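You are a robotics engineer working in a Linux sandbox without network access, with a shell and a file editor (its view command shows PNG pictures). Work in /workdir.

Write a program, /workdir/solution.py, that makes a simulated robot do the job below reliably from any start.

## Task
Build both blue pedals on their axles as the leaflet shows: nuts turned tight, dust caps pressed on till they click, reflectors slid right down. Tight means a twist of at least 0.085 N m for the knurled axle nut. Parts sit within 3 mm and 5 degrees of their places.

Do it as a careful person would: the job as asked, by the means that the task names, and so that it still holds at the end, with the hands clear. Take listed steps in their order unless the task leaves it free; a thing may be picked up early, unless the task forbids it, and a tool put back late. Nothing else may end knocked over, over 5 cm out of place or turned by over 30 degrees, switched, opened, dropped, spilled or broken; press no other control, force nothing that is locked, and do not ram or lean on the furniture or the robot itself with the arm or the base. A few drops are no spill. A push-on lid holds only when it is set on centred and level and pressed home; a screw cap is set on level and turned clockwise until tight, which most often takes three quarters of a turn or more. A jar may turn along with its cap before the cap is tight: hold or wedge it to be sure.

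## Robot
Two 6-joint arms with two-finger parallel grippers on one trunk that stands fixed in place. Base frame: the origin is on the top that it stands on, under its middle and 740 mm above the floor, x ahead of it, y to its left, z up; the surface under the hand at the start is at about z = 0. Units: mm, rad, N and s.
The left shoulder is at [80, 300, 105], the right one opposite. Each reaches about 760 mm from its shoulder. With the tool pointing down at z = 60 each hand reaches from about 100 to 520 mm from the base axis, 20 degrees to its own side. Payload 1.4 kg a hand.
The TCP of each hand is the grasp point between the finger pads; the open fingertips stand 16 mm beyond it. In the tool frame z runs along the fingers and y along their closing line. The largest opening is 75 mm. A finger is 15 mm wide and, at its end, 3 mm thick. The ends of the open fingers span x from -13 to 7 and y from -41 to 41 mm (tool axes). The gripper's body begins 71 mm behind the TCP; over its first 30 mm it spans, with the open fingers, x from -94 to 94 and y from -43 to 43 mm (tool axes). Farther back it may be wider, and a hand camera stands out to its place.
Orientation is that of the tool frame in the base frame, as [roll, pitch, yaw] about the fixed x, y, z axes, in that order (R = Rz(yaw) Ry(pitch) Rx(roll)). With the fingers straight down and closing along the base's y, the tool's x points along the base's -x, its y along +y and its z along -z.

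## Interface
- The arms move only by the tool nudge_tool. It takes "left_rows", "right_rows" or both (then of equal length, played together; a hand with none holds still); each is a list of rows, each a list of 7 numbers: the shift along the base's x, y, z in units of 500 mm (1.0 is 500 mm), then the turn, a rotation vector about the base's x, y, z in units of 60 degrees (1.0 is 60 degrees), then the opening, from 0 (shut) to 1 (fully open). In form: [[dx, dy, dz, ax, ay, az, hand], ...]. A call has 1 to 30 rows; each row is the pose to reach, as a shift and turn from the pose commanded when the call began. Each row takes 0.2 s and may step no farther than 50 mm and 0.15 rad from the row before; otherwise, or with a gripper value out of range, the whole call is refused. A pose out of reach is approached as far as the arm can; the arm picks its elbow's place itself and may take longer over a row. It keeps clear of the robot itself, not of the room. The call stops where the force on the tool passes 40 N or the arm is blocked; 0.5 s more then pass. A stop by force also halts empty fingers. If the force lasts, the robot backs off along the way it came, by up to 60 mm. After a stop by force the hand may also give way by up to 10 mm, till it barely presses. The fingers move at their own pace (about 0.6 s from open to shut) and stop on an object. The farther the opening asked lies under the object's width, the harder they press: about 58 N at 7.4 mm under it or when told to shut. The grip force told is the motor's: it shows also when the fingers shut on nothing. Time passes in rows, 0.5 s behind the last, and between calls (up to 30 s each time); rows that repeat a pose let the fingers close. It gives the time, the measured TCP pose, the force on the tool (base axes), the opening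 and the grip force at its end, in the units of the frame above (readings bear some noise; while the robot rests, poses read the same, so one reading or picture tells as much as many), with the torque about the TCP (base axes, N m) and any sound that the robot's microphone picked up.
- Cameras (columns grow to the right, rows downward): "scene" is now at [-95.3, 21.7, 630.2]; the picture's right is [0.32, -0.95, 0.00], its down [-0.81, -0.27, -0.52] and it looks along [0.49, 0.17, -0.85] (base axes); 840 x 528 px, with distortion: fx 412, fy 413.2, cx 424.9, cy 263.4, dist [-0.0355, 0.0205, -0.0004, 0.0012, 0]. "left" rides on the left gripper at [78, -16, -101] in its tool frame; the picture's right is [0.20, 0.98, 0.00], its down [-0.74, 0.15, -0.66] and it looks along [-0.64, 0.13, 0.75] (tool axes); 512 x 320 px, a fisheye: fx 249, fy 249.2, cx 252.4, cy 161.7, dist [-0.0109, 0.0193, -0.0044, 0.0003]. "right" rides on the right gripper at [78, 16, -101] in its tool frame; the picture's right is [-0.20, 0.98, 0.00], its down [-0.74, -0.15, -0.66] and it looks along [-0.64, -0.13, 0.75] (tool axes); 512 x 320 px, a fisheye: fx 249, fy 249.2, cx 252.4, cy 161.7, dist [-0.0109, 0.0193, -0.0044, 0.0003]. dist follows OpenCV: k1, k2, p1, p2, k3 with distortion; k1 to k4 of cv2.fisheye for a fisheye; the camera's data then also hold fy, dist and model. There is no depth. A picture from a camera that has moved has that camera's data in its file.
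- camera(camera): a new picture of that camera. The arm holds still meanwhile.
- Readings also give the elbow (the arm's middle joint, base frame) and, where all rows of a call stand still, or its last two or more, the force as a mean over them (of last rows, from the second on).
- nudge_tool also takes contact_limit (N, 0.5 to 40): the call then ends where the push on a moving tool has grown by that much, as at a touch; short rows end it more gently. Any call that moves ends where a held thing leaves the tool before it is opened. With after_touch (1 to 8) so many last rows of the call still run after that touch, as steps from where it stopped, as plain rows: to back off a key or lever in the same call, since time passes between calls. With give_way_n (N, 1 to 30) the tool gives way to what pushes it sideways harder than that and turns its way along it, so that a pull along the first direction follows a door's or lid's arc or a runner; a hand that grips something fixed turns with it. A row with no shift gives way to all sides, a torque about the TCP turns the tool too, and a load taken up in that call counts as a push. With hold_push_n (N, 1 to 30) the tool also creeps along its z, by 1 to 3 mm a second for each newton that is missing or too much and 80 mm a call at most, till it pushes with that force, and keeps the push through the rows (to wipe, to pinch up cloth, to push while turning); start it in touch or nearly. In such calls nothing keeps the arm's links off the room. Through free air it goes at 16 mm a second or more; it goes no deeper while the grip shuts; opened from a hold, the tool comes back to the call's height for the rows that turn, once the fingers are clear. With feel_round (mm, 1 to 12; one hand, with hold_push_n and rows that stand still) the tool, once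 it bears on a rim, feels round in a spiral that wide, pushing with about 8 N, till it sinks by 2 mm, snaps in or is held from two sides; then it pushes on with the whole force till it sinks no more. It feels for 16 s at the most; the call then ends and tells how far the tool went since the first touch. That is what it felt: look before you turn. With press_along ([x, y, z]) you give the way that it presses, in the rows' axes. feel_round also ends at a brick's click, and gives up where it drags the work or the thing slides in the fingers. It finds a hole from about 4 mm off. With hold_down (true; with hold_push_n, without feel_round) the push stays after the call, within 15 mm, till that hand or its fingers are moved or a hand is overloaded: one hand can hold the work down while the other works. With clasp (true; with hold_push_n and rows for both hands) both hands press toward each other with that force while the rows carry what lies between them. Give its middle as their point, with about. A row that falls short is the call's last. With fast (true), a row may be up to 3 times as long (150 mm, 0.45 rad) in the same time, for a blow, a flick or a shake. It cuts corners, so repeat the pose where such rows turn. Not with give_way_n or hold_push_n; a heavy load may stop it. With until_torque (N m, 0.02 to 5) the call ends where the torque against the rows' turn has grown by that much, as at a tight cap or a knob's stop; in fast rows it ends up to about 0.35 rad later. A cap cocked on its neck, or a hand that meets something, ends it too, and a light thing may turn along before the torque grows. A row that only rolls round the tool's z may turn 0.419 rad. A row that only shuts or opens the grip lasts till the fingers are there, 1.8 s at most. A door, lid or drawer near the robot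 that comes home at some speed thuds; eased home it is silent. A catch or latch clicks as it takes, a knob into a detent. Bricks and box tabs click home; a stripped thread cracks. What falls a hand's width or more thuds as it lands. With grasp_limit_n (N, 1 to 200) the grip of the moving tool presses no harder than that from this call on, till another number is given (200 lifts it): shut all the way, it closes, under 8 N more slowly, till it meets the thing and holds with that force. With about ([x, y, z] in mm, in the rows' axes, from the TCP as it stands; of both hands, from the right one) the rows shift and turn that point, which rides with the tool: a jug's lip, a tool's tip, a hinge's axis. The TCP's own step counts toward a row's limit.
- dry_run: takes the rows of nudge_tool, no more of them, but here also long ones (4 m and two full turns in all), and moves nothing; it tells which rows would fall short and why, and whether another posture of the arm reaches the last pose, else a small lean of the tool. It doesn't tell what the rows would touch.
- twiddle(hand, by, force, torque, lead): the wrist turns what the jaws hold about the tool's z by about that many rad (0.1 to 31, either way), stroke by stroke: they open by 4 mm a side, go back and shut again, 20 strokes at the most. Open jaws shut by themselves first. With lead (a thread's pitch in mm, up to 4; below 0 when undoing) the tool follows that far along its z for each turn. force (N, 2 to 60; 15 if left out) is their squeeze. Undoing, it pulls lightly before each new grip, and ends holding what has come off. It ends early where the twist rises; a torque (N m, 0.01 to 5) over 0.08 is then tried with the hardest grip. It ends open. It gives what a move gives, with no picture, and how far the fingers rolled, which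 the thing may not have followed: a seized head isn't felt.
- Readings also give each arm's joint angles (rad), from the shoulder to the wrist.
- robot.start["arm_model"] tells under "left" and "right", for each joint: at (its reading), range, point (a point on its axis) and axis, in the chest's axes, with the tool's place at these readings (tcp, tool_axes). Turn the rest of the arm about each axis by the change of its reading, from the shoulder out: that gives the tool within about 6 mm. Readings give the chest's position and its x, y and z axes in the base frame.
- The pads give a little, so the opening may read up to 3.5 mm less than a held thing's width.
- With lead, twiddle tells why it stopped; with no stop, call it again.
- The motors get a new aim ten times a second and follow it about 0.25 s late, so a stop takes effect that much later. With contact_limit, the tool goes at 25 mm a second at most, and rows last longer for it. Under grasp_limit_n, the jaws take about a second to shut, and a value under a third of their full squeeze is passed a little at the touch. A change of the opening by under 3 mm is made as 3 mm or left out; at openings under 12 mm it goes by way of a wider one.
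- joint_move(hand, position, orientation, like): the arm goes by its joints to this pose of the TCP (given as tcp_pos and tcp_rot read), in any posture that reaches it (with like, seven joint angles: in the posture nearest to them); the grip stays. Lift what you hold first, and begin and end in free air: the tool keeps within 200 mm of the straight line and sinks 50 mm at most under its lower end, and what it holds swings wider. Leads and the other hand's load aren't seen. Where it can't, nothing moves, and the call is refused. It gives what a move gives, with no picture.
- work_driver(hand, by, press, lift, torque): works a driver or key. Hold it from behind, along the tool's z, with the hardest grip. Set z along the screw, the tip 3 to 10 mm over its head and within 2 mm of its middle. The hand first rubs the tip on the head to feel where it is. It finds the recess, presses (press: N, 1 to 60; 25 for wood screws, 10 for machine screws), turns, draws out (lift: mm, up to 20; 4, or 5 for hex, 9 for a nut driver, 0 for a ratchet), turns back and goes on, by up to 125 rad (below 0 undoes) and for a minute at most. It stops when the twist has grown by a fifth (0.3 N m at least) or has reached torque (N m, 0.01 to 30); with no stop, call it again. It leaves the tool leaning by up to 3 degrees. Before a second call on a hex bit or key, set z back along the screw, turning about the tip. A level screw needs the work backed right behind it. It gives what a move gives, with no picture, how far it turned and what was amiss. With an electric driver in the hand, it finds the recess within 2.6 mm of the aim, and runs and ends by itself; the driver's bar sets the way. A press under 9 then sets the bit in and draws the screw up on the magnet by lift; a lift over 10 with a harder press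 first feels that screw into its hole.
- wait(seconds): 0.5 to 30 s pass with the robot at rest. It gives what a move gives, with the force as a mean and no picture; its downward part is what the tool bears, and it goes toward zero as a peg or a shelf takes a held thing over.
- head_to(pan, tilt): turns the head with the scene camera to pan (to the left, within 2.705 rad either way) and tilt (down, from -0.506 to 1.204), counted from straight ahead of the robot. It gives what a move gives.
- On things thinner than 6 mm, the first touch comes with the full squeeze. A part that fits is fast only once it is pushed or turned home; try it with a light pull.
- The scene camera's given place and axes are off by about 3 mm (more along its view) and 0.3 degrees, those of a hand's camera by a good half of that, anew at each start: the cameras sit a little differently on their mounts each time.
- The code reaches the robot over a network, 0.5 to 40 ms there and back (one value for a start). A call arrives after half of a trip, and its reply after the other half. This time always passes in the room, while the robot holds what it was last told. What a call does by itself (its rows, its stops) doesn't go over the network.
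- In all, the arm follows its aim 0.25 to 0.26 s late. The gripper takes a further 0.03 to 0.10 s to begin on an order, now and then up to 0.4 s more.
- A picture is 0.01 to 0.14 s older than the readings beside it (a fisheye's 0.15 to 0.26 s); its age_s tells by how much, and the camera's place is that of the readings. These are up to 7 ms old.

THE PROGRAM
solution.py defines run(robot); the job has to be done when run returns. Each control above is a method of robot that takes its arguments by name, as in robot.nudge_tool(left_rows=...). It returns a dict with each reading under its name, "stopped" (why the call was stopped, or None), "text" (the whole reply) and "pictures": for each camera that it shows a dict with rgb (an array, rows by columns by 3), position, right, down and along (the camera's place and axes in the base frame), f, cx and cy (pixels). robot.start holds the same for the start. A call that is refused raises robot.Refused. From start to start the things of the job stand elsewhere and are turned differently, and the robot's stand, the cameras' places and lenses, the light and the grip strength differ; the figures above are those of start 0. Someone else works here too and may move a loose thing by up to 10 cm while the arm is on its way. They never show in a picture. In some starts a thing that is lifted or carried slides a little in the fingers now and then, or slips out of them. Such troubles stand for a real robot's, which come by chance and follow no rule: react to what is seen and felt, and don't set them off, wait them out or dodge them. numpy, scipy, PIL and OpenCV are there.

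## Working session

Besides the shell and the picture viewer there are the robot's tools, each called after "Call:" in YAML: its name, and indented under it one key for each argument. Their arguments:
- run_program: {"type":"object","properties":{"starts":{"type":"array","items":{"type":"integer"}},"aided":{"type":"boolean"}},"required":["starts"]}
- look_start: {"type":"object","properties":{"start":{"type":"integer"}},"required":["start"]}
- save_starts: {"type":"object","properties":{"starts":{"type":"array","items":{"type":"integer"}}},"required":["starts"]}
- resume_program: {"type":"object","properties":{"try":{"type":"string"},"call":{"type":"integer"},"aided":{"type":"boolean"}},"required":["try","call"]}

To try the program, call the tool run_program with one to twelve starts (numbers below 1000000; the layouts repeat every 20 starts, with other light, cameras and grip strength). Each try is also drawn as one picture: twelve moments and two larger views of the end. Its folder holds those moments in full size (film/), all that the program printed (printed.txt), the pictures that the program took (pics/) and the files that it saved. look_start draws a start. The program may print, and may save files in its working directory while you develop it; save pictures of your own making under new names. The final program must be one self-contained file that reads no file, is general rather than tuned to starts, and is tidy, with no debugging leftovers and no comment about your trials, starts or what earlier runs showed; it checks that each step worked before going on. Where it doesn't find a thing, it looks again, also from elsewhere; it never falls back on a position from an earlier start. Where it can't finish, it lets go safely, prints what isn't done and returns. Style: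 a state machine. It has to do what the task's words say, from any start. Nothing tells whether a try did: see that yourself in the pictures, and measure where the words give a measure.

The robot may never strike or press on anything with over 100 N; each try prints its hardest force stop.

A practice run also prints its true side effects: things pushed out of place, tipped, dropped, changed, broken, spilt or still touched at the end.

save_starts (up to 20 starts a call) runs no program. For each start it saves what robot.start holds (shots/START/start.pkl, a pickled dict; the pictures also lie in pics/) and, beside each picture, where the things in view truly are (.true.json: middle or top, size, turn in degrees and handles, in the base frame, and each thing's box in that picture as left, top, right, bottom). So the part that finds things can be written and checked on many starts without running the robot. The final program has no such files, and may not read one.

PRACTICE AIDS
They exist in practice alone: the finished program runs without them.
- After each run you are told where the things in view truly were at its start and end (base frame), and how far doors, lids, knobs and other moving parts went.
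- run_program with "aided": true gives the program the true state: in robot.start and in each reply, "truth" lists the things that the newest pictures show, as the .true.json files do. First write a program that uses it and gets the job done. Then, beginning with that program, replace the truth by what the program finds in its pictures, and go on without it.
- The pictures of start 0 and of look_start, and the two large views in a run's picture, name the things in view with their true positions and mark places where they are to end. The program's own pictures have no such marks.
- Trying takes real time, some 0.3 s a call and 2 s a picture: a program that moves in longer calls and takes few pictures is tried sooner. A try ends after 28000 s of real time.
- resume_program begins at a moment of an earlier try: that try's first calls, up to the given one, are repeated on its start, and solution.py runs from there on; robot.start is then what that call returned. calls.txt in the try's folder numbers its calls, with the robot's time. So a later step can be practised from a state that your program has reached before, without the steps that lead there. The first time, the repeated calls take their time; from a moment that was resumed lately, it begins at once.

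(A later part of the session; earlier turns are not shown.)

```bash
cd /workdir && cat src/i_job.py
```

```text
# ---------------------------------------------------------------- the job

# In the leaflet's order; kind: heights of its foot where it meets its seat, is let go, and belongs
STEPS = {"red": (AXLE_TOP, 62, COLLAR), "body": (AXLE_TOP, 37, 37), "green": (AXLE_TOP, 114, 112.7),
         "nut": (AXLE_TOP, 126, 120), "cap": (131, 116.5, 115), "reflector": (101, 49, 48.5)}
STOCK = {"body": 2, "jig": 1, "rack": 1, "cap": 2, "nut": 2, "red": 2, "green": 2, "reflector": 4}
OUTLOOKS = ((-25, 290, 210, 15, -25), (-45, 340, 200, 15, 35), (-55, 300, 205, 12, -40))
AIMS = ((0, 0), (0, 0), (0, 1), (0, -1), (1, 0), (-1, 0))
PITCH = 1.0
TIGHT = 0.085
PATIENCE = 30


class Job:
    """The state machine: each state is a method that returns the next one."""

    def __init__(self, robot):
        self.robot, self.world = robot, World(robot.start)
        self.hands = [Hand(robot, self.world, side) for side in SIDES]
        self.hand, self.move, self.origin = self.hands[0], None, None
        self.steps, self.seats = list(STEPS), {}
        self.calibrated = False
        self.tries = self.setbacks = 0

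    def run(self):
        state = self.unfold
        while state:
            try:
                state = state()
            except (Trouble, self.robot.Refused) as trouble:
                print("%s: %s" % (state.__name__, trouble))
                self.setbacks += 1
                state = self.recover if self.setbacks < PATIENCE else None if state == self.finish else self.finish

    # ---- helpers

    def known(self, kind):
        return [thing for thing in self.world.things if thing.kind == kind]

    def loose(self, kind):
        return [thing for thing in self.known(kind) if all(seat.part is not thing for seat in self.seats.get(kind, []))]

    def missing(self):
        """The kinds that the present step lacks."""
        return [kind for kind in ["jig"] + self.steps[:1] if len(self.known(kind)) < STOCK[kind]]

    def seats_for(self, kind):
        if kind not in self.seats:
            carriers, spacing = self.known("jig"), AXLE_SPACING
            if kind == "reflector":
                carriers, spacing = [seat.part for seat in self.seats["body"]], SLOT_SPACING
            self.seats[kind] = [Seat(self.world, kind, carrier, upright(x, 0), STEPS[kind])
                                for carrier in carriers for x in (-spacing, spacing)]
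        return self.seats[kind]

    def work_with(self, hand):
        for other in self.hands:
            if other is not hand:
                self.hand = other
                other.park()
        self.hand = hand

    def head_picture(self, pan):
        self.robot.head_to(pan=pan, tilt=1.0)
        self.robot.wait(seconds=0.5)
        return self.world.picture("scene", self.robot.camera(camera="scene")["pictures"]["scene"])

    def take_stock(self, picture):
        """Find what is not yet known; the rack is taken as full until a hand sees otherwise."""
        world = self.world
        for kind, count in STOCK.items():
            while len(self.known(kind)) < count and (thing := find(world, picture, kind)):
                for part, places in RACK_PLACES.items() if kind == "rack" else ():
                    for x, z in places:
                        world.put(Thing(part, SHAPES[part], None), upright(x, 0, z), [0.4, 0.4, 0.02, 1e-3, 1e-3, 0.02], thing)

    def gripping(self, rise):
        """Pose of the tool on or above the thing to be fetched."""
        move = self.move
        return shifted(level(self.world.pose(move.thing)) @ grip_pose(move.thing.kind, move.first, move.lean), UP * rise)

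    def holding(self, height):
        """Pose of the tool that puts the held thing's foot at a height of its seat."""
        tool = inverse(self.hand.own)
        spin = self.move.last + np.pi / 2 - np.arctan2(tool[1, 1], tool[0, 1])
        if self.move.thing.kind in OBLONG:
            spin = np.round(spin / np.pi) * np.pi
        aim = AIMS[self.tries % len(AIMS)] if height > self.move.seat.entry - 8 else (0, 0)
        return self.move.seat.pose(height) @ upright(*aim, 0, spin) @ tool

    def height(self):
        return self.world.pose(self.move.thing)[2, 3]

    def confirm(self, thing, spread):
        """See a thing with the hand's camera, or strike it out."""
        if self.world.seek(self.hand.look(thing), thing, spread) < 0.42:
            self.world.drop(thing)
            raise Trouble("the " + thing.kind + " is not where it was")

    # ---- getting to know the room

    def unfold(self):
        for self.hand in self.hands:
            self.hand.get_in_step(self.hand.outlook(0, 330, 165, 12))
            self.hand.follow([self.hand.outlook(0, 290, 215, 18), self.hand.outlook(20, 270, 215, 18)])
        return self.survey

    def survey(self):
        """Look over the table from the head."""
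        world = self.world
        for self.hand in self.hands:
            self.hand.park()
        picture = self.head_picture(0.0)
        world.observe(picture, world.things)
        for thing in [thing for thing in world.things if thing.carrier is None and thing.kind in STEPS]:
            if world.seek(picture, thing, on_table(3, 0.1)) < 0.3:
                world.drop(thing)
        world.clutter = clutter_heights(world, picture)
        self.take_stock(picture)
        world.clutter = clutter_heights(world, picture)
        return self.search if self.missing() else self.choose

    def search(self):
        """Look again from other places for what is missing."""
        for pan in (0.5, -0.5):
            if self.missing():
                self.take_stock(self.head_picture(pan))
        for hand, outlook in product(self.hands, OUTLOOKS):
            if self.missing():
                self.work_with(hand)
                hand.travel(hand.outlook(*outlook))
                self.take_stock(hand.look())
        if self.missing():
            raise Trouble("can't find the " + self.missing()[0])
        return self.choose

    def calibrate(self):
        """Learn each arm's errors from views of the known things."""
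        for hand, outlook in product(self.hands, OUTLOOKS):
            self.work_with(hand)
            hand.travel(hand.outlook(*outlook))
            hand.look()
        self.calibrated = True
        return self.choose

    # ---- one part

    def choose(self):
        """Decide what the leaflet asks for next."""
        if not self.calibrated:
            return self.calibrate
        if not self.steps:
            return self.finish
        kind = self.steps[0]
        seats = self.seats_for(kind)
        for seat in seats:
            if seat.part is None and (kind != "cap" or seat.fastened):
                seat.part = next((thing for thing in self.loose(kind) if seat.holds(thing)), None)
            if seat.part and not seat.fastened:
                self.move = Transfer(0, seat.part, seat, *best_turning(self.hands, seat))
                return self.tighten
        empty = [seat for seat in seats if seat.part is None]
        if not empty:
            self.steps.pop(0)
            return self.choose
        if not self.loose(kind):
            return self.survey
        self.move = next_transfer(self.hands, self.loose(kind), empty)
        if np.isinf(self.move.cost):
            self.setbacks += 1
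            if self.setbacks >= PATIENCE:
                return self.finish
            self.move = stopover(self.hands, self.move.thing, self.move.seat)
        return self.approach

    def approach(self):
        """Bring the open fingers just above the thing."""
        hand, thing = self.move.hand, self.move.thing
        tips, width = GRIPS[thing.kind]
        self.work_with(hand)
        hand.travel(hand.joints(self.gripping(thing.shape.height - tips + 25),
                                self.world.joints_for(hand.side, self.gripping(0))), width + FINGER_ROOM)
        self.confirm(thing, on_table(3, 0.1))
        hand.settle(self.gripping(thing.shape.height - tips + 5), 0.7)
        self.confirm(thing, on_table(2, 0.05))
        return self.grasp

    def grasp(self):
        hand, thing = self.hand, self.move.thing
        for _ in range(2):
            hand.glide(self.gripping(0))
            short = hand.pose[2, 3] - self.gripping(0)[2, 3]
            if short < 1.0:
                break
        if short > 2.5:
            raise Trouble("the fingers met something")
        hand.shut(200)
        hand.take(thing)
        hand.watch()
        hand.rise(20)
        hand.watch()
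        self.tries = 0
        return self.bring

    def bring(self):
        hand, entry = self.hand, self.move.seat.entry
        hand.travel(hand.joints(self.holding(entry + 15), self.world.joints_for(hand.side, self.holding(entry))))
        hand.watch()
        return self.align

    def align(self):
        """Hold the thing just over its seat, till the camera sees it in line."""
        hand, entry = self.hand, self.move.seat.entry
        for _ in range(4):
            foot = hand.own[:3, 3]
            hand.settle(self.holding(entry + 4), 0.4, foot)
            hand.watch()
            miss = self.world.pose(hand.held)[:3, 3] - (self.holding(entry + 4) @ hand.own)[:3, 3]
            if np.linalg.norm(miss[:2]) < 0.55:
                break
        return self.insert

    def insert(self):
        """Slide the thing down in stages, pushing a little harder where it catches."""
        seat, self.hand.sounds = self.move.seat, []
        first = max(seat.entry - 7, seat.low)
        for height in np.linspace(first, seat.low, int(np.ceil((first - seat.low) / 22)) + 1):
            for push in (0, 8, 20):
                self.hand.glide(self.holding(height - push), 3)
                if self.height() < height + 3:
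                    break
            else:
                raise Trouble("the " + seat.kind + " catches at a height of %.0f mm" % self.height())
        return self.release if seat.kind in ("red", "green") or seat.carrier is None else self.press_home

    def press_home(self):
        """Press the thing onto its stop; a cap, till it clicks."""
        hand, seat = self.hand, self.move.seat
        for force in range(6, 43, 4) if seat.kind == "cap" else (4, 8):
            clicked = any("snap" in sound or "click" in sound for sound in hand.sounds)
            hand.press(self.holding(self.height()), force)
            if clicked or np.linalg.norm(seat.place_of(hand.held)[:2]) > 3 + force / 8:
                break
        hand.relax()
        if seat.kind == "cap":
            seat.fastened = any("snap" in sound or "click" in sound for sound in hand.sounds)
            if not seat.fastened:
                raise Trouble("the cap has not clicked")
        else:
            hand.watch()
            if self.height() > seat.low + 1.5:
                raise Trouble("the " + seat.kind + " is not down")
        return self.release

    def release(self):
        hand, world, thing, seat = self.hand, self.world, self.move.thing, self.move.seat
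        tips, width = GRIPS[thing.kind]
        rest = seat.low if thing.kind == "nut" else seat.home
        rise = max(seat.entry + 13, rest + thing.shape.height + 20) - self.height() - tips
        place = upright(*seat.pose(rest)[:3, 3], yaw_of(world.pose(thing)))
        hand.open(width + FINGER_ROOM)
        hand.held = None
        world.put(thing, inverse(world.pose(seat.carrier)) @ place, [0.3, 0.3, 1.0, 0.005, 0.005, 0.03], seat.carrier)
        hand.rise(rise)
        return self.check

    def check(self):
        """See where the thing has come to rest."""
        self.confirm(self.move.thing, [0.7, 0.7, 10, 0.03, 0.03, 0.05])
        return self.choose

    # ---- the nut

    def tighten(self):
        """Run the nut down stroke by stroke, till it has twice withstood more than the asked twist."""
        _, nut, seat, hand, lean, first, last = self.move
        world, width = self.world, GRIPS["nut"][1] + 10
        headings = np.linspace(first, last, int((first - last) / 0.09) + 2)
        turns = (first - last) / (2 * np.pi)

        def tool(heading, rise=0.0):
            return seat.pose(self.height() + rise) @ grip_pose("nut", heading, lean)

        def stroke(force=None):
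            if force:
                hand.shut(force)
            twist = hand.through([tool(heading) for heading in headings[1:]])[hand.side + "_ft_torque"][2]
            hand.open(width)
            hand.through([tool(heading) for heading in headings[-2::-1]])
            return twist

        self.work_with(hand)
        hand.travel(hand.joints(tool(first, 22), world.joints_for(hand.side, tool(first))), width)
        self.confirm(nut, [0.3, 0.3, 2, 0, 0, 0])
        hand.settle(tool(first, 13), 0.7)
        hand.glide(tool(first))
        idle, start, firm, at_home = np.mean([stroke() for _ in range(3)]), self.height(), 0, 0
        for count in range(int(((start - seat.home) / PITCH + 3) / turns)):
            if count % 3 == 0:
                world.loosen(nut, [0, 0, 0.5, 0, 0, 0])
                self.confirm(nut, [0.3, 0.3, 2, 0, 0, 0])
                if count * turns > 2 and self.height() > max(start - PITCH, seat.home + 1.5):
                    raise Trouble("the nut does not run down")
            near = self.height() < seat.home + 1.5
            at_home += self.height() < seat.home + 0.8
            firm = firm + 1 if stroke(min(40 + 2 * at_home, 60) if near else 25) - idle > TIGHT + 0.02 else 0
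            if firm >= 2 and near:
                seat.fastened = True
                hand.rise(20)
                return self.choose
            if self.height() > seat.home + turns * PITCH and not firm:
                nut.base = shifted(nut.base, -UP * turns * PITCH)
        raise Trouble("the nut does not get tight")

    # ---- when something goes wrong, and the end

    def recover(self):
        """Get the hand free; then try the seat again, or look where things are now."""
        hand = self.hand
        if hand.held and not hand.grips:
            self.world.drop(hand.held)
            hand.held = None
        if not hand.held:
            hand.open(min(hand.arm.width + FINGER_ROOM, 75) if hand.arm.grip > 5 else hand.arm.opening)
        hand.rise(10)
        if not hand.in_step:
            hand.get_in_step(hand.leading(hand.lifted(hand.q, 10)))
        self.tries += 1
        return self.bring if hand.held else self.survey

    def finish(self):
        """Take both hands clear, and tell what is left."""
        for self.hand in self.hands:
            self.hand.park()
        print("Not done: " + ", ".join(self.steps) if self.steps else "Both pedals are built.")
        return None


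def run(robot):
    Job(robot).run()
```

```bash
cd /workdir && cat dev/rec.py dev/build.sh dev/dry.py dev/sim.py dev/replay.py dev/ov.py dev/crops.py dev/lib.py dev/fake.py; ls runs
```

```text
import pickle, time
np.set_printoptions(precision=1, suppress=True, linewidth=200)
rad = np.radians; deg = np.degrees
PREFIX = None
_print = print
def print(*a, **k):
    if not Recorder.quiet: _print(*a, **k)
class Recorder:
    quiet = False; me = None
    def __init__(s, robot):
        s.r = robot; s.Refused = getattr(robot, 'Refused', ValueError); Recorder.me = s
        s.prefix = pickle.load(open('/workdir/runs/%s/log.pkl' % PREFIX[0], 'rb'))[:PREFIX[1] + 1] if PREFIX and type(robot).__name__ != 'Replay' else []
        s.start = s.prefix[0][2] if s.prefix else robot.start; s.log = [('start', {}, s.start)]; Recorder.quiet = bool(s.prefix); s.notes = []
    def __getattr__(s, name):
        def f(**k):
            if len(s.log) < len(s.prefix):
                assert s.prefix[len(s.log)][0] == name, ('prefix diverges', len(s.log)); rep = s.prefix[len(s.log)][2]
            else: rep = getattr(s.r, name)(**k)
            s.log.append((name, k, rep)); Recorder.quiet = len(s.log) < len(s.prefix)
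            if rep.get('heard') or rep.get('stopped'): note('   !!', rep.get('heard'), rep.get('stopped'))
            return rep
        return f
def note(*a):
    r = Recorder.me; line = '#%d ' % (len(r.log) - 1) + ' '.join(str(v) for v in a); r.notes.append(line)
    if type(r.r).__name__ in ('Replay', 'Dry'): print(line)
NAMES = {'large red bearing': 'red', 'small green bearing': 'green', 'pedal body': 'body', 'pedal reflector': 'reflector', 'knurled axle nut': 'nut', 'pedal dust cap': 'cap'}
def true_of(w, t):
    T = [u for u in Recorder.me.log[-1][2].get('truth', []) if NAMES.get(u['name']) == t.kind]
    if not T or t not in w.things: return ''
    p = w.pose(t); c = carry(p, (0, 0, {'red': 4, 'green': 3.5, 'body': 39, 'nut': 5.5, 'cap': 10.5, 'reflector': 32}[t.kind]))
    u = min(T, key=lambda u: np.linalg.norm(u['centre'] - c))
    return 'true-est %s tilt %s est %.1f' % (u['centre'] - c, u.get('tilt'), deg(np.arccos(min(1, p[2, 2]))))
def _wrap_state(name):
    f = getattr(Job, name)
    def g(s):
        m = s.move
        note('==', name, '' if m is None or name not in ('approach', 'tighten') else '%s %s cost %.1f lean %.0f %.0f %.0f from %s' % (m.thing.kind, m.hand.side, m.cost, deg(m.lean), deg(m.first), deg(m.last), s.world.pose(m.thing)[:3, 3]))
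        try: return f(s)
        except Exception as e: note('   XX', repr(e)); raise
    g.__name__ = name; setattr(Job, name, g)
for _n in 'unfold survey search calibrate approach grasp bring align insert press_home release check tighten recover finish'.split(): _wrap_state(_n)
_seek = World.seek
def seek(w, pic, t, *a, **k):
    b = w.pose(t); m = _seek(w, pic, t, *a, **k); d = difference(w.pose(t), b)
    note('   seek', t.kind, '%.2f' % m, 'at', w.pose(t)[:3, 3], 'moved', d[:3], deg(d[3:]), true_of(w, t))
    if type(Recorder.me.r).__name__ == 'Replay': Recorder.me.r.seen(w, pic, t.kind)
    return m
World.seek = seek
_glide = Hand.glide
def glide(h, goal, *a):
    r = _glide(h, goal, *a); note('   glide to z %.1f miss' % goal[2, 3], -difference(goal, h.pose)[:3], 'F', r[h.side + '_force'], 'w', h.arm.width); return r
Hand.glide = glide
_press = Hand.press
def press(h, goal, force):
    r = _press(h, goal, force); note('   press', force, h.world.pose(h.held)[:3, 3], 'F', r[h.side + '_force']); return r
Hand.press = press
_open = Hand.open
def hopen(h, width):
    r = Recorder.me.log[-1][2]; note('   open', r.get(h.side + '_ft_torque'), 'grip', h.arm.grip, h.arm.width); return _open(h, width)
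Hand.open = hopen
_run = run
def run(robot):
    r = Recorder(robot); t0 = time.time(); c0 = time.process_time()
    try: main(r) if 'main' in globals() else _run(r)
    finally:
        if type(robot).__name__ not in ('Replay', 'Dry'):
            pickle.dump(r.log, open('log.pkl', 'wb')); open('notes.txt', 'w').write('\n'.join(r.notes) + '\n'); print('real %.0f s, cpu %.0f s' % (time.time() - t0, time.process_time() - c0))
#!/bin/bash
cd /workdir; cat src/[a-z]_*.py dev/rec.py "$@" > solution.py; python3 -c "import ast;ast.parse(open('solution.py').read())"
World.seek = lambda *a, **k: 0.9
World.observe = lambda w, p, T, least=.45, f=World.observe: f(w, p, T, least) if p.name == 'scene' else {}
Hand.grips = property(lambda s: s.held is not None)
def _p(h, goal, force): h.sounds.append('snap')
Hand.press = _p
_th = Hand.through
def th(h, poses):
    r = dict(_th(h, poses)); r[h.side + '_ft_torque'] = [0, 0, 0.3 if h.arm.opening == 0 else 0]; r[h.side + '_ft_torque'][2] *= any(t.kind == 'nut' and 100 < h.world.pose(t)[2, 3] < 121 and np.linalg.norm(h.world.pose(t)[:2, 3] - h.pose[:2, 3]) < 30 for t in h.world.things); return r
Hand.through = th
"""A dry robot without contacts or pictures, to catch slips of the pen."""
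import sys,pickle,os,numpy as np
g={}; exec(compile(open('/workdir/solution.py').read(),'solution.py','exec'),g); G=type('G',(),g)
S=int(sys.argv[1]) if len(sys.argv)>1 else 0
L=pickle.load(open(f'/workdir/data/s{S}/log.pkl','rb')); R=g['Rotation']
class Dry:
    Refused=ValueError
    def __init__(s):
        s.start=L[0]['rep']; s.A={h:g['Arm'](s.start,h) for h in('left','right')}; s.w={h:75. for h in s.A}
        if g.get('PREFIX'):
            P=pickle.load(open('/workdir/runs/%s/log.pkl'%g['PREFIX'][0],'rb'))
            last=[p[2] for p in P[:g['PREFIX'][1]+1] if 'left_tcp_pos' in p[2]][-1]
            for a in s.A.values(): a.read(last); a.command=a.q.copy()
    def rep(s):
        r=dict(s.start); r['stopped']=None; r['text']=''
        for h,a in s.A.items():
            T=a.pose(a.q); r[h+'_tcp_pos']=T[:3,3]; r[h+'_tcp_rot']=R.from_matrix(T[:3,:3]).as_euler('xyz'); r[h+'_joint angles']=np.insert(a.q,2,0); r[h+'_width']=s.w[h]
        return r
    def go(s,a,T):
        a.command=a.joints_for(T,a.command); assert a.room(a.command)>=0,('limit',a.command); a.q=np.clip(a.q,a.command+a.SAG-a.friction(a.q),a.command+a.SAG+a.friction(a.q))
    def joint_move(s,hand,position,orientation,like=None):
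        s.go(s.A[hand],g['frame'](position,R.from_euler('xyz',orientation).as_matrix())); return s.rep()
    def nudge_tool(s,**k):
        for h,a in s.A.items():
            if h+'_rows' in k:
                M=np.array([[0]*7]+k[h+'_rows']); d=np.diff(M,axis=0); assert len(M)<=31 and np.linalg.norm(d[:,:3],axis=1).max()*500<50 and np.linalg.norm(d[:,3:6],axis=1).max()*1.047<.15
                T=a.pose(a.command)
                for m in M[1:]: s.go(a,g['frame'](T[:3,3]+m[:3]*500,g['turn'](m[3:6]*np.pi/3)@T[:3,:3])); s.w[h]=max(m[6]*75,float(os.environ.get('W',20)))
        return s.rep()
    def camera(s,camera):
        if camera=='scene': return L[9]['rep']
        p=dict(s.start['pictures'][camera]); p['rgb']=p['rgb']*0+100; return dict(pictures={camera:p})
    def __getattr__(s,n): return lambda *a,**k:s.rep()
os.chdir('/tmp'); g['run'](Dry()); print('dry run ok')
"""replay.py RUN [tags]: runs solution.py (or the run's own) on recorded replies"""
import sys,pickle,os,cv2,numpy as np
sys.path.insert(0,'/workdir/dev'); from sheet import sheet
run=sys.argv[1]; g={}; exec(compile(open(os.environ.get('SRC',run+'/solution.py')).read(),'solution.py','exec'),g)
src=open('/workdir/dev/lib.py').read(); exec(src[src.index('def overlay'):src.index('NAMES=')],g)
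class End(BaseException): pass
class Replay:
    replay=True; Refused=ValueError
    def __init__(s): s.log=pickle.load(open(run+'/log.pkl','rb')); s.start=s.log[0][2]; s.i=0; s.ims={}
    def seen(s,w,pic,tag):
        s.ims[s.i]=(tag,g['overlay'](w,pic,w.things+w.fingers.get(pic.name,[]),3)[::-1,::-1],pic.name)
    def __getattr__(s,n):
        def f(**k):
            s.i+=1
            if s.i>=len(s.log) or s.log[s.i][0]!=n: raise End()
            return s.log[s.i][2]
        return f
r=Replay()
try: g['run'](r)
except End: print('log ends/diverges at',r.i)
os.makedirs('/tmp/ov',exist_ok=True)
for f in os.listdir('/tmp/ov'): os.remove('/tmp/ov/'+f)
for i,(tag,im,n) in r.ims.items(): cv2.imwrite(f'/tmp/ov/{i:03d}_{tag.replace(" ","_")}.png',im)
import sys,glob; sys.path.insert(0,'/workdir/dev'); from sheet import sheet
import cv2
ids=sys.argv[1].split(','); crop=eval(sys.argv[2]) if len(sys.argv)>2 else (520,400,1040,900)
sheet([glob.glob('/tmp/ov/%03d_*'%int(i))[0] for i in ids],'/workdir/v/a.png',int(sys.argv[3]) if len(sys.argv)>3 else 3,float(sys.argv[4]) if len(sys.argv)>4 else 1,crop=crop)
"""crops.py "run:call,call;run:call" crop cols scale : raw hand pictures, turned upright"""
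import sys,pickle,numpy as np,cv2
sys.path.insert(0,'/workdir/dev'); from sheet import sheet
ims=[];lab=[]
for part in sys.argv[1].split(';'):
    run,ids=part.split(':'); L=pickle.load(open(f'/workdir/runs/{run}/log.pkl','rb'))
    for i in ids.split(','):
        n,k,r=L[int(i)]; im=r['pictures'][k['camera']]['rgb'][:,:,::-1]
        if k['camera']!='scene': im=im[::-1,::-1]
        ims.append((255*(np.asarray(im)/255.)**.75).astype(np.uint8)); lab.append(run[:3]+'/'+run[9:]+' '+i)
sheet(ims,'/workdir/v/a.png',int(sys.argv[3]),float(sys.argv[4]),crop=eval(sys.argv[2]),labels=lab)
import pickle,sys,time,glob,json,os
for f in sorted(glob.glob('/workdir/src/[a-z]_*.py')): exec(compile(open(f).read(),f,'exec'))
sys.path.insert(0,'/workdir/dev'); from sheet import sheet
np.set_printoptions(precision=2, suppress=True, linewidth=200)
rad=np.radians; deg=np.degrees
def overlay(w,pic,things,scale=2,crop=None,x=None):
    x=w.x if x is None else x
    im=(255*np.clip(pic.rgb[:,:,::-1]/255,0,1)**.8).astype(np.uint8); o=np.zeros(2)
    if crop is not None:
        x0,y0,x1,y1=[int(v) for v in crop]; im=cv2.copyMakeBorder(im,200,200,200,200,0)[y0+200:y1+200,x0+200:x1+200]; o=np.array([x0,y0])
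    im=cv2.resize(im,None,fx=scale,fy=scale,interpolation=cv2.INTER_CUBIC)
    E=w.edges(pic,things,x)
    if E.count:
        px,inw,_,_=w.linearised(pic,things,E,x,{}); off,pl=w.offsets(pic,E,px,inw,2.5)
        for p,d,s in zip(px,off,pl):
            c=(0,255,0) if abs(d)<.7 and s>.4 else (0,255,255) if s>.4 else (0,0,255)
            cv2.circle(im,tuple((((p-o+.5)*scale-.5)*16).astype(int).tolist()),14,c,-1,cv2.LINE_AA,4)
    return im
NAMES={'large red bearing':'red','small green bearing':'green','pedal body':'body','pedal reflector':'reflector','knurled axle nut':'nut','pedal dust cap':'cap'}
def truth(s):
    T={}
    for f in glob.glob(f'/workdir/shots/{s%20}/pics/000_*.true.json'):
        for t in json.load(open(f))['things']:
            if 'centre' in t: T[(NAMES.get(t['name'],t['name']),)+tuple(t['centre'])]=t.get('yaw',0)
    return [k+(v,) for k,v in T.items()]
import pickle,sys,numpy as np
g={}; exec(open('solution.py').read(),g)
class Fake:
    start=pickle.load(open('shots/0/start.pkl','rb'))
    def nudge_tool(s,**k):
        for key in('left_rows','right_rows'):
            if key in k:
                R=np.array([[0]*7]+k[key]); d=np.diff(R,axis=0); assert len(k[key])<=30 and np.linalg.norm(d[:,:3],axis=1).max()*500<50 and np.linalg.norm(d[:,3:6],axis=1).max()*1.047<.15,k
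        return s.start|{'stopped':None}
    def __getattr__(s,n): return lambda **k: s.start|{'stopped':None}
import os; os.chdir('/tmp'); g['run'](Fake()); print('ok')
002_start2
003_start0
004_start0
005_start0
006_start0
006_start7
007_start0
008_start0
008_start1
008_start2
008_start3
008_start4
008_start5
008_start6
008_start7
008_start8
008_start9
009_start10
009_start11
009_start12
009_start13
009_start14
009_start15
009_start16
009_start17
009_start18
009_start19
010_start18
011_start0
012_start0
013_start0
014_start0
015_start0
016_start0
017_start0
017_start1
018_start0
018_start1
018_start2
018_start3
019_start0
019_start20
019_start40
019_start60
019_start61
019_start62
019_start80
```

```bash
cd /workdir && cat dev/y1.py; ls runs/018_start0 | head -20; head -c 5000 runs/018_start0/notes.txt
```

```text
import os
GRIPS['reflector'] = (30.0, 7.0); STEPS['reflector'] = (101, 74, 48.5)
def until(job, state, name):
    while state.__name__ != name: state = state()
    return state
def probe(job, grid, opening):
    h = job.hands[0]; w = job.world; job.work_with(h); jig = job.known('jig')[0]
    tip = max((carry(w.pose(jig), (x, 0, 128)) for x in (-70, 70)), key=lambda p: p[1]); R = tool_axes(0, rad(16 if grid[0][0] > 20 else 8))
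    at = lambda x, y, z: frame(tip - R @ (x, y, z), R)
    fing = gripper_points('left', opening); fing = fing[fing[:, 2] > -30]
    h.travel(h.joints(at(*grid[0], 28 if grid[0][0] < 20 else 8)), opening); h.look(); h.glide(at(*grid[0], -40), 8); last = grid[0]
    for x, y in grid:
        if abs(y - last[1]) > 60 and -60 < x < 16:
            h.glide(at(*last, 28), 10); h.glide(at(x, y, 28), 10)
        h.glide(at(x, y, -42), 8); last = (x, y); out = 'free'
        for z in range(-60, -112, -10):
            if min(t.shape.distance(carry(inverse(w.pose(t)) @ at(x, y, z), fing)).min() for t in w.things) < 3 or carry(at(x, y, z), fing)[:, 2].min() < 4: out = 'limit'; break
            h.glide(at(x, y, z))
            if carry(inverse(h.pose), tip)[2] - z > 4: out = 'HIT'; break
        note('PROBE', x, y, out, carry(inverse(h.pose), tip))
        h.glide(at(x, y, -42), 10)
    h.glide(at(*last, 28 if last[0] < 20 else -30), 10)
def snake(xs, ys): return [(x, y) for i, x in enumerate(xs) for y in (ys if i % 2 == 0 else ys[::-1])]
def pecks(job, offs, depth):
    h = job.hand; seat = job.move.seat; foot = h.own[:3, 3]
    for i, (a, b) in enumerate(offs):
        at = lambda z: shifted(job.holding(z), seat.pose(0)[:3, :3] @ (a, b, 0))
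        h.settle(at(seat.entry + 4), 0.35, foot)
        if i % 3 == 0: h.look(h.held)
        p0 = seat.place_of(h.held); h.glide(at(seat.entry + 1), 2); p1 = seat.place_of(h.held); h.glide(at(seat.entry - depth), 2); p2 = seat.place_of(h.held)
        note('PECK', a, b, p0, p1, p2); h.glide(at(seat.entry + 5), 3)
def dry(job):
    for h in job.hands: h.park()
    h = job.hands[1]; a = h.arm; out = []
    def line(poses, tag):
        o = a.pose(a.command); sc = np.r_[[500.0] * 3, [np.radians(60)] * 3]
        poses = [frame((330, -200, 200), tool_axes(0, 0.3)), shifted(poses[0], UP * 100)] + poses
        r = job.robot.dry_run(right_rows=[(difference(p, o) / sc).tolist() + [0.45] for p in poses]); out.append((tag, poses, r['text']))
    for lean, roll, way, z in product((12, 24, 36), (-90, -45, 0, 45, 90), (10, 60), (22, 85)):
        line([frame(carry(upright(*a.foot[:2], 0, rad(way)), (r, 0, z)), tool_axes(rad(way + roll), rad(lean))) for r in np.linspace(300, 111, 28)], ('own', lean, roll, way, z))
    for lean, roll, y in product((12, 30), (-80, -40, 0, 40, 80), (-100, 0, 100, 220)):
        P = [np.array((x, y, 30.)) for x in np.linspace(260, 71, 28)]
        line([frame(p, tool_axes(np.arctan2(*(p - a.foot)[1::-1]) + rad(roll), rad(lean))) for p in P], ('pole', lean, roll, y))
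    for lean, z in product((18, 36), (30, 150)):
        for x in (200, 300, 380):
            P = [np.array((x, y, z)) for y in np.linspace(60, 330, 28)]
            line([frame(p, tool_axes(np.arctan2(*(p - a.foot)[1::-1]), rad(lean))) for p in P], ('other', lean, z, x))
    pickle.dump(out, open('dry.pkl', 'wb'))
def main(robot):
    n = int(os.getcwd().split('start')[-1]) if 'start' in os.getcwd() else int(os.environ['N']); job = Job(robot); until(job, job.unfold, 'choose'); job.calibrate(); job.choose.__func__.__name__
    if n == 0: probe(job, snake((-66, -78, -88, -98, -108), (-62, -50, -38, -14, 10, 38, 50, 62)), 33)
    if n == 20: probe(job, snake((24, 36, 52, 68, 84, 98), (-50, -34, -16, 2, 20, 42)), 33)
    if n == 40:
        dry(job)
        for op in (14, 44): probe(job, snake((-60, -35, -10, 8), (50, 60, 70)) + snake((8, -10, -35, -60), (-50, -60, -70)), op)
    if n in (60, 61, 62):
        job.steps = ['red', 'body', 'reflector']; jig = job.known('jig')[0]; side = 1 if n != 62 else -1
        x = max((-70, 70), key=lambda x: side * carry(job.world.pose(jig), (x, 0, 0))[1])
        for k in ('red', 'body'): job.seats[k] = [Seat(job.world, k, jig, upright(x, 0), STEPS[k])]
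        st = job.choose
        while not (st.__name__ == 'insert' and job.move.thing.kind == 'reflector'): st = st()
        note('SEAT', job.move.seat.pose(0)[:2, :], job.hand.pose[:2, :])
        pecks(job, [(0, b) for b in np.arange(-2.4, 2.5, .4)] + [(a, 0) for a in np.arange(-1.6, 1.7, .4)] + [(a, b) for a in (-.6, .6) for b in (-1, 0, 1)], 6)
    if n == 80:
        job.steps = ['nut']; st = until(job, job.choose, 'insert'); note('SEAT', job.move.seat.pose(0)[:2, :], job.hand.pose[:2, :])
        pecks(job, [(0, b) for b in np.arange(-2.5, 2.6, .5)] + [(a, 0) for a in np.arange(-2.5, 2.6, .5)], 9)
calls.txt
film
film.png
log.pkl
notes.txt
pics
printed.txt
solution.py
#0 == unfold 
#4 == survey 
#7 == calibrate 
#20 == approach red left cost 1.1 lean 12 -150 -120 from [254.5 -91.9  13. ]
#24    seek red 0.78 at [254.5 -91.9  13. ] moved [ 0. -0.  0.] [-0. -0. -0.] true-est [-0.5 -1.1 -0. ] tilt 0 est 0.0
#26    seek red 0.72 at [254.4 -92.   13. ] moved [-0.  0.  0.] [-0. -0.  0.] true-est [-0.4 -1.  -0. ] tilt 0 est 0.0
#26 == grasp 
#27    glide to z 28.6 miss [ 0.4  0.6 -1.4] F [0.2, 0.8, 2.7] w 35.8
#29    seek red 0.68 at [255.  -91.7  12.9] moved [-0.2  0.3 -0.1] [-0. -0.  0.] true-est [ 0.  -0.3  0.1] tilt 0 est 0.1
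#31    seek red 0.48 at [254.5 -91.   32. ] moved [-0.  0.  0.] [-0. -0. -0.] true-est [-0.5 -1.   0. ] tilt 0 est 0.2
#31 == bring 
#33    seek red 0.36 at [384.8 130.9 143.5] moved [0. 0. 0.] [0. 0. 0.] true-est [-0.8 -0.9 -0.5] tilt 0 est 0.2
#33 == align 
#38    seek red 0.32 at [385.7 131.7 131.8] moved [0. 0. 0.] [0. 0. 0.] true-est [-0.7 -1.7 -0.8] tilt 0 est 0.2
#41    seek red 0.33 at [385.  131.3 131.7] moved [0. 0. 0.] [0. 0. 0.] true-est [ 0.  -1.3 -0.7] tilt 0 est 0.3
#46    seek red 0.33 at [385.7 131.1 131.4] moved [0. 0. 0.] [0. 0. 0.] true-est [-0.7 -1.1 -0.4] tilt 0 est 0.1
#46 == insert 
#47    glide to z 135.3 miss [ 0.7 -0.2  0.6] F [5.3, -3.5, 2.7] w 20.8
#48    glide to z 115.6 miss [ 0.5  0.2 -0. ] F [4.9, -2.6, 1.1] w 20.8
#49    glide to z 95.9 miss [0.4 0.6 0.9] F [2.5, -2.0, 1.9] w 20.8
#50    glide to z 76.3 miss [0.8 0.7 0.5] F [-0.4, 0.0, 3.6] w 20.8
#50 == release 
#50    open [0.06, 0.06, 0.0] grip 57.8 20.8
#52 == check 
#53    seek red 0.90 at [385.5 131.   34.2] moved [0.  0.  0.2] [-0.  0. -0.] true-est [-0.5 -1.  -0.2] tilt 0 est 0.0
#53 == approach red right cost 1.3 lean 18 -15 -45 from [256.3 128.3  13. ]
#57    seek red 0.77 at [256.4 128.4  13. ] moved [0.  0.1 0. ] [ 0. -0.  0.] true-est [-0.4 -1.4 -0. ] tilt 0 est 0.0
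#60    seek red 0.84 at [256.5 128.5  13. ] moved [0. 0. 0.] [ 0. -0.  0.] true-est [-0.5 -1.5 -0. ] tilt 0 est 0.0
#60 == grasp 
#61    glide to z 28.9 miss [ 0.3 -0.1 -1.9] F [-0.4, -1.0, 2.5] w 35.8
#63    seek red 0.74 at [256.8 128.4  13.2] moved [ 0.  -0.1  0.1] [ 0.3 -0.1  0. ] true-est [-0.8 -1.4 -0.2] tilt 0 est 0.3
#65    seek red 0.62 at [256.4 127.6  32.6] moved [-0.  -0.1  0. ] [ 0.2 -0.1 -0. ] true-est [-0.4 -1.6 -0.6] tilt 0 est 0.4
#65 == bring 
#67    seek red 0.46 at [388.3 -12.7 143.3] moved [-0.  0.  0.] [ 0.1 -0.1 -0. ] true-est [-0.3 -1.3 -0.3] tilt 1 est 0.1
#67 == align 
#73    seek red 0.52 at [385.7  -8.8 133.1] moved [-0. -0.  0.] [ 0. -0. -0.] true-est [-0.7 -1.2 -0.1] tilt 0 est 0.3
#73 == insert 
#74    glide to z 134.9 miss [ 0.7 -1.3  2. ] F [5.3, 4.7, 2.6] w 20.2
#75    glide to z 115.3 miss [-0.4  0.2  5.5] F [3.9, 1.1, 1.9] w 20.2
#76    glide to z 107.3 miss [-0.3 -0.   0.8] F [0.4, 0.9, 2.1] w 20.2
#77    glide to z 95.6 miss [-0.1 -0.  -0.1] F [0.3, 0.5, 3.3] w 20.2
#78    glide to z 75.9 miss [ 0.4 -0.   2.1] F [2.3, 1.4, 0.9] w 20.2
#78 == release 
#78    open [-0.08, 0.08, -0.02] grip 57.9 20.2
#80 == check 
#81    seek red 0.88 at [385.7  -9.2  33.8] moved [ 0.1 -0.3 -0.2] [0. 0. 0.] true-est [-0.7 -0.8  0.2] tilt 0 est 0.0
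#81 == approach body right cost 1.5 lean 30 -60 -60 from [166.  218.4   0. ]
#84    seek body 0.78 at [166.  218.4   0. ] moved [ 0. -0.  0.] [ 0. -0. -0.] true-est [-1.  -1.4 -0. ] tilt 0 est 0.0
#91    seek body 0.78 at [166.  218.4   0. ] moved [ 0. -0.  0.] [-0. -0. -0.] true-est [-1.  -1.4 -0. ] tilt 0 est 0.0
#91 == grasp 
#92    glide to z 83.9 miss [0.1 0.7 4.4] F [1.8, 8.6, 2.2] w 40.3
#93    glide to z 83.9 miss [-0.   0.4  0.6] F [-1.1, -0.3, 1.3] w 40.3
#95    seek body 0.77 at [165.6 218.4  -0.1] moved [ 0.2 -0.2 -0.2] [ 0.  -0.1 -0.3] true-est [-0.6 -1.3  0.1] tilt 0 est 0.1
#97    seek body 0.77 at [164.2 213.   13. ] moved [ 0. -0.  0.] [ 0. -0. -0.] true-est [-0.3 -0.9  0.1] tilt 1 est 1.3
#97 == bring 
#100    seek body 0.78 at [383.3 -12.8 140.4] moved [-0. -0.  0.] [-0. -0. -0.] true-est [ 0.1 -1.6 -0.4] tilt 1 est 1.0
#100 == align 
#108    seek body 0.76 at [386.2  -9.7 131.5] moved [-0. -0.  0.] [-0. -0. -0.] true-est [-0.2 -1.4 -0.5] tilt 0 est 0.2
#115    seek body 0.78 at [385.7  -8.7 133.5] moved [-0. -0.  0.] [-0. -0. -0.] true-est [ 0.4 -1.2 -0.5] tilt 0 est 0.1
#115 == insert 
#116    glide to z 205.3 miss [ 1.1  0.2 -0.3] F [4.4, 4.9, 2.7] w 26.2
#117    glide to z 184.3 miss [ 0.8 -0.4 -0.3] F [4.4, 4.9, 2.1] w 26.2
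#118    glide to z 163.3 miss [ 1.3 -0.3  0.1] F [4.3, 4.8, 1.9] w 26.2
#119    glide to z 142.3 miss [ 0.6  0.2 -0.1] F [3.9, 4.9, 1.1] w 26.2
#120    glide to z 121.3 miss [ 0.9 -0.   0.5] F [4.0, 4.7, 1.6] w 26.2
#120 == press_home 
#121    press 4 [385.3 -10.   35.2] F [0.4, 1.0, 5.8]
#122    press 8 [384.9 -10.3  34.2] F [-1.6, -0.3, 12.0]
#125    seek body 0.80 at [385.4  -9.1  37.2] moved [-0. -0.  0.] [-0. -0. -0.] true-est [-0.4 -1.  -0.2] tilt 0 est 0.2
#125 == release 
#125    open None grip 58.0 26.2
#127 == check 
#128    seek body 0.83 at [385.5  -9.   37.3] moved [-0.  -0.1  
```

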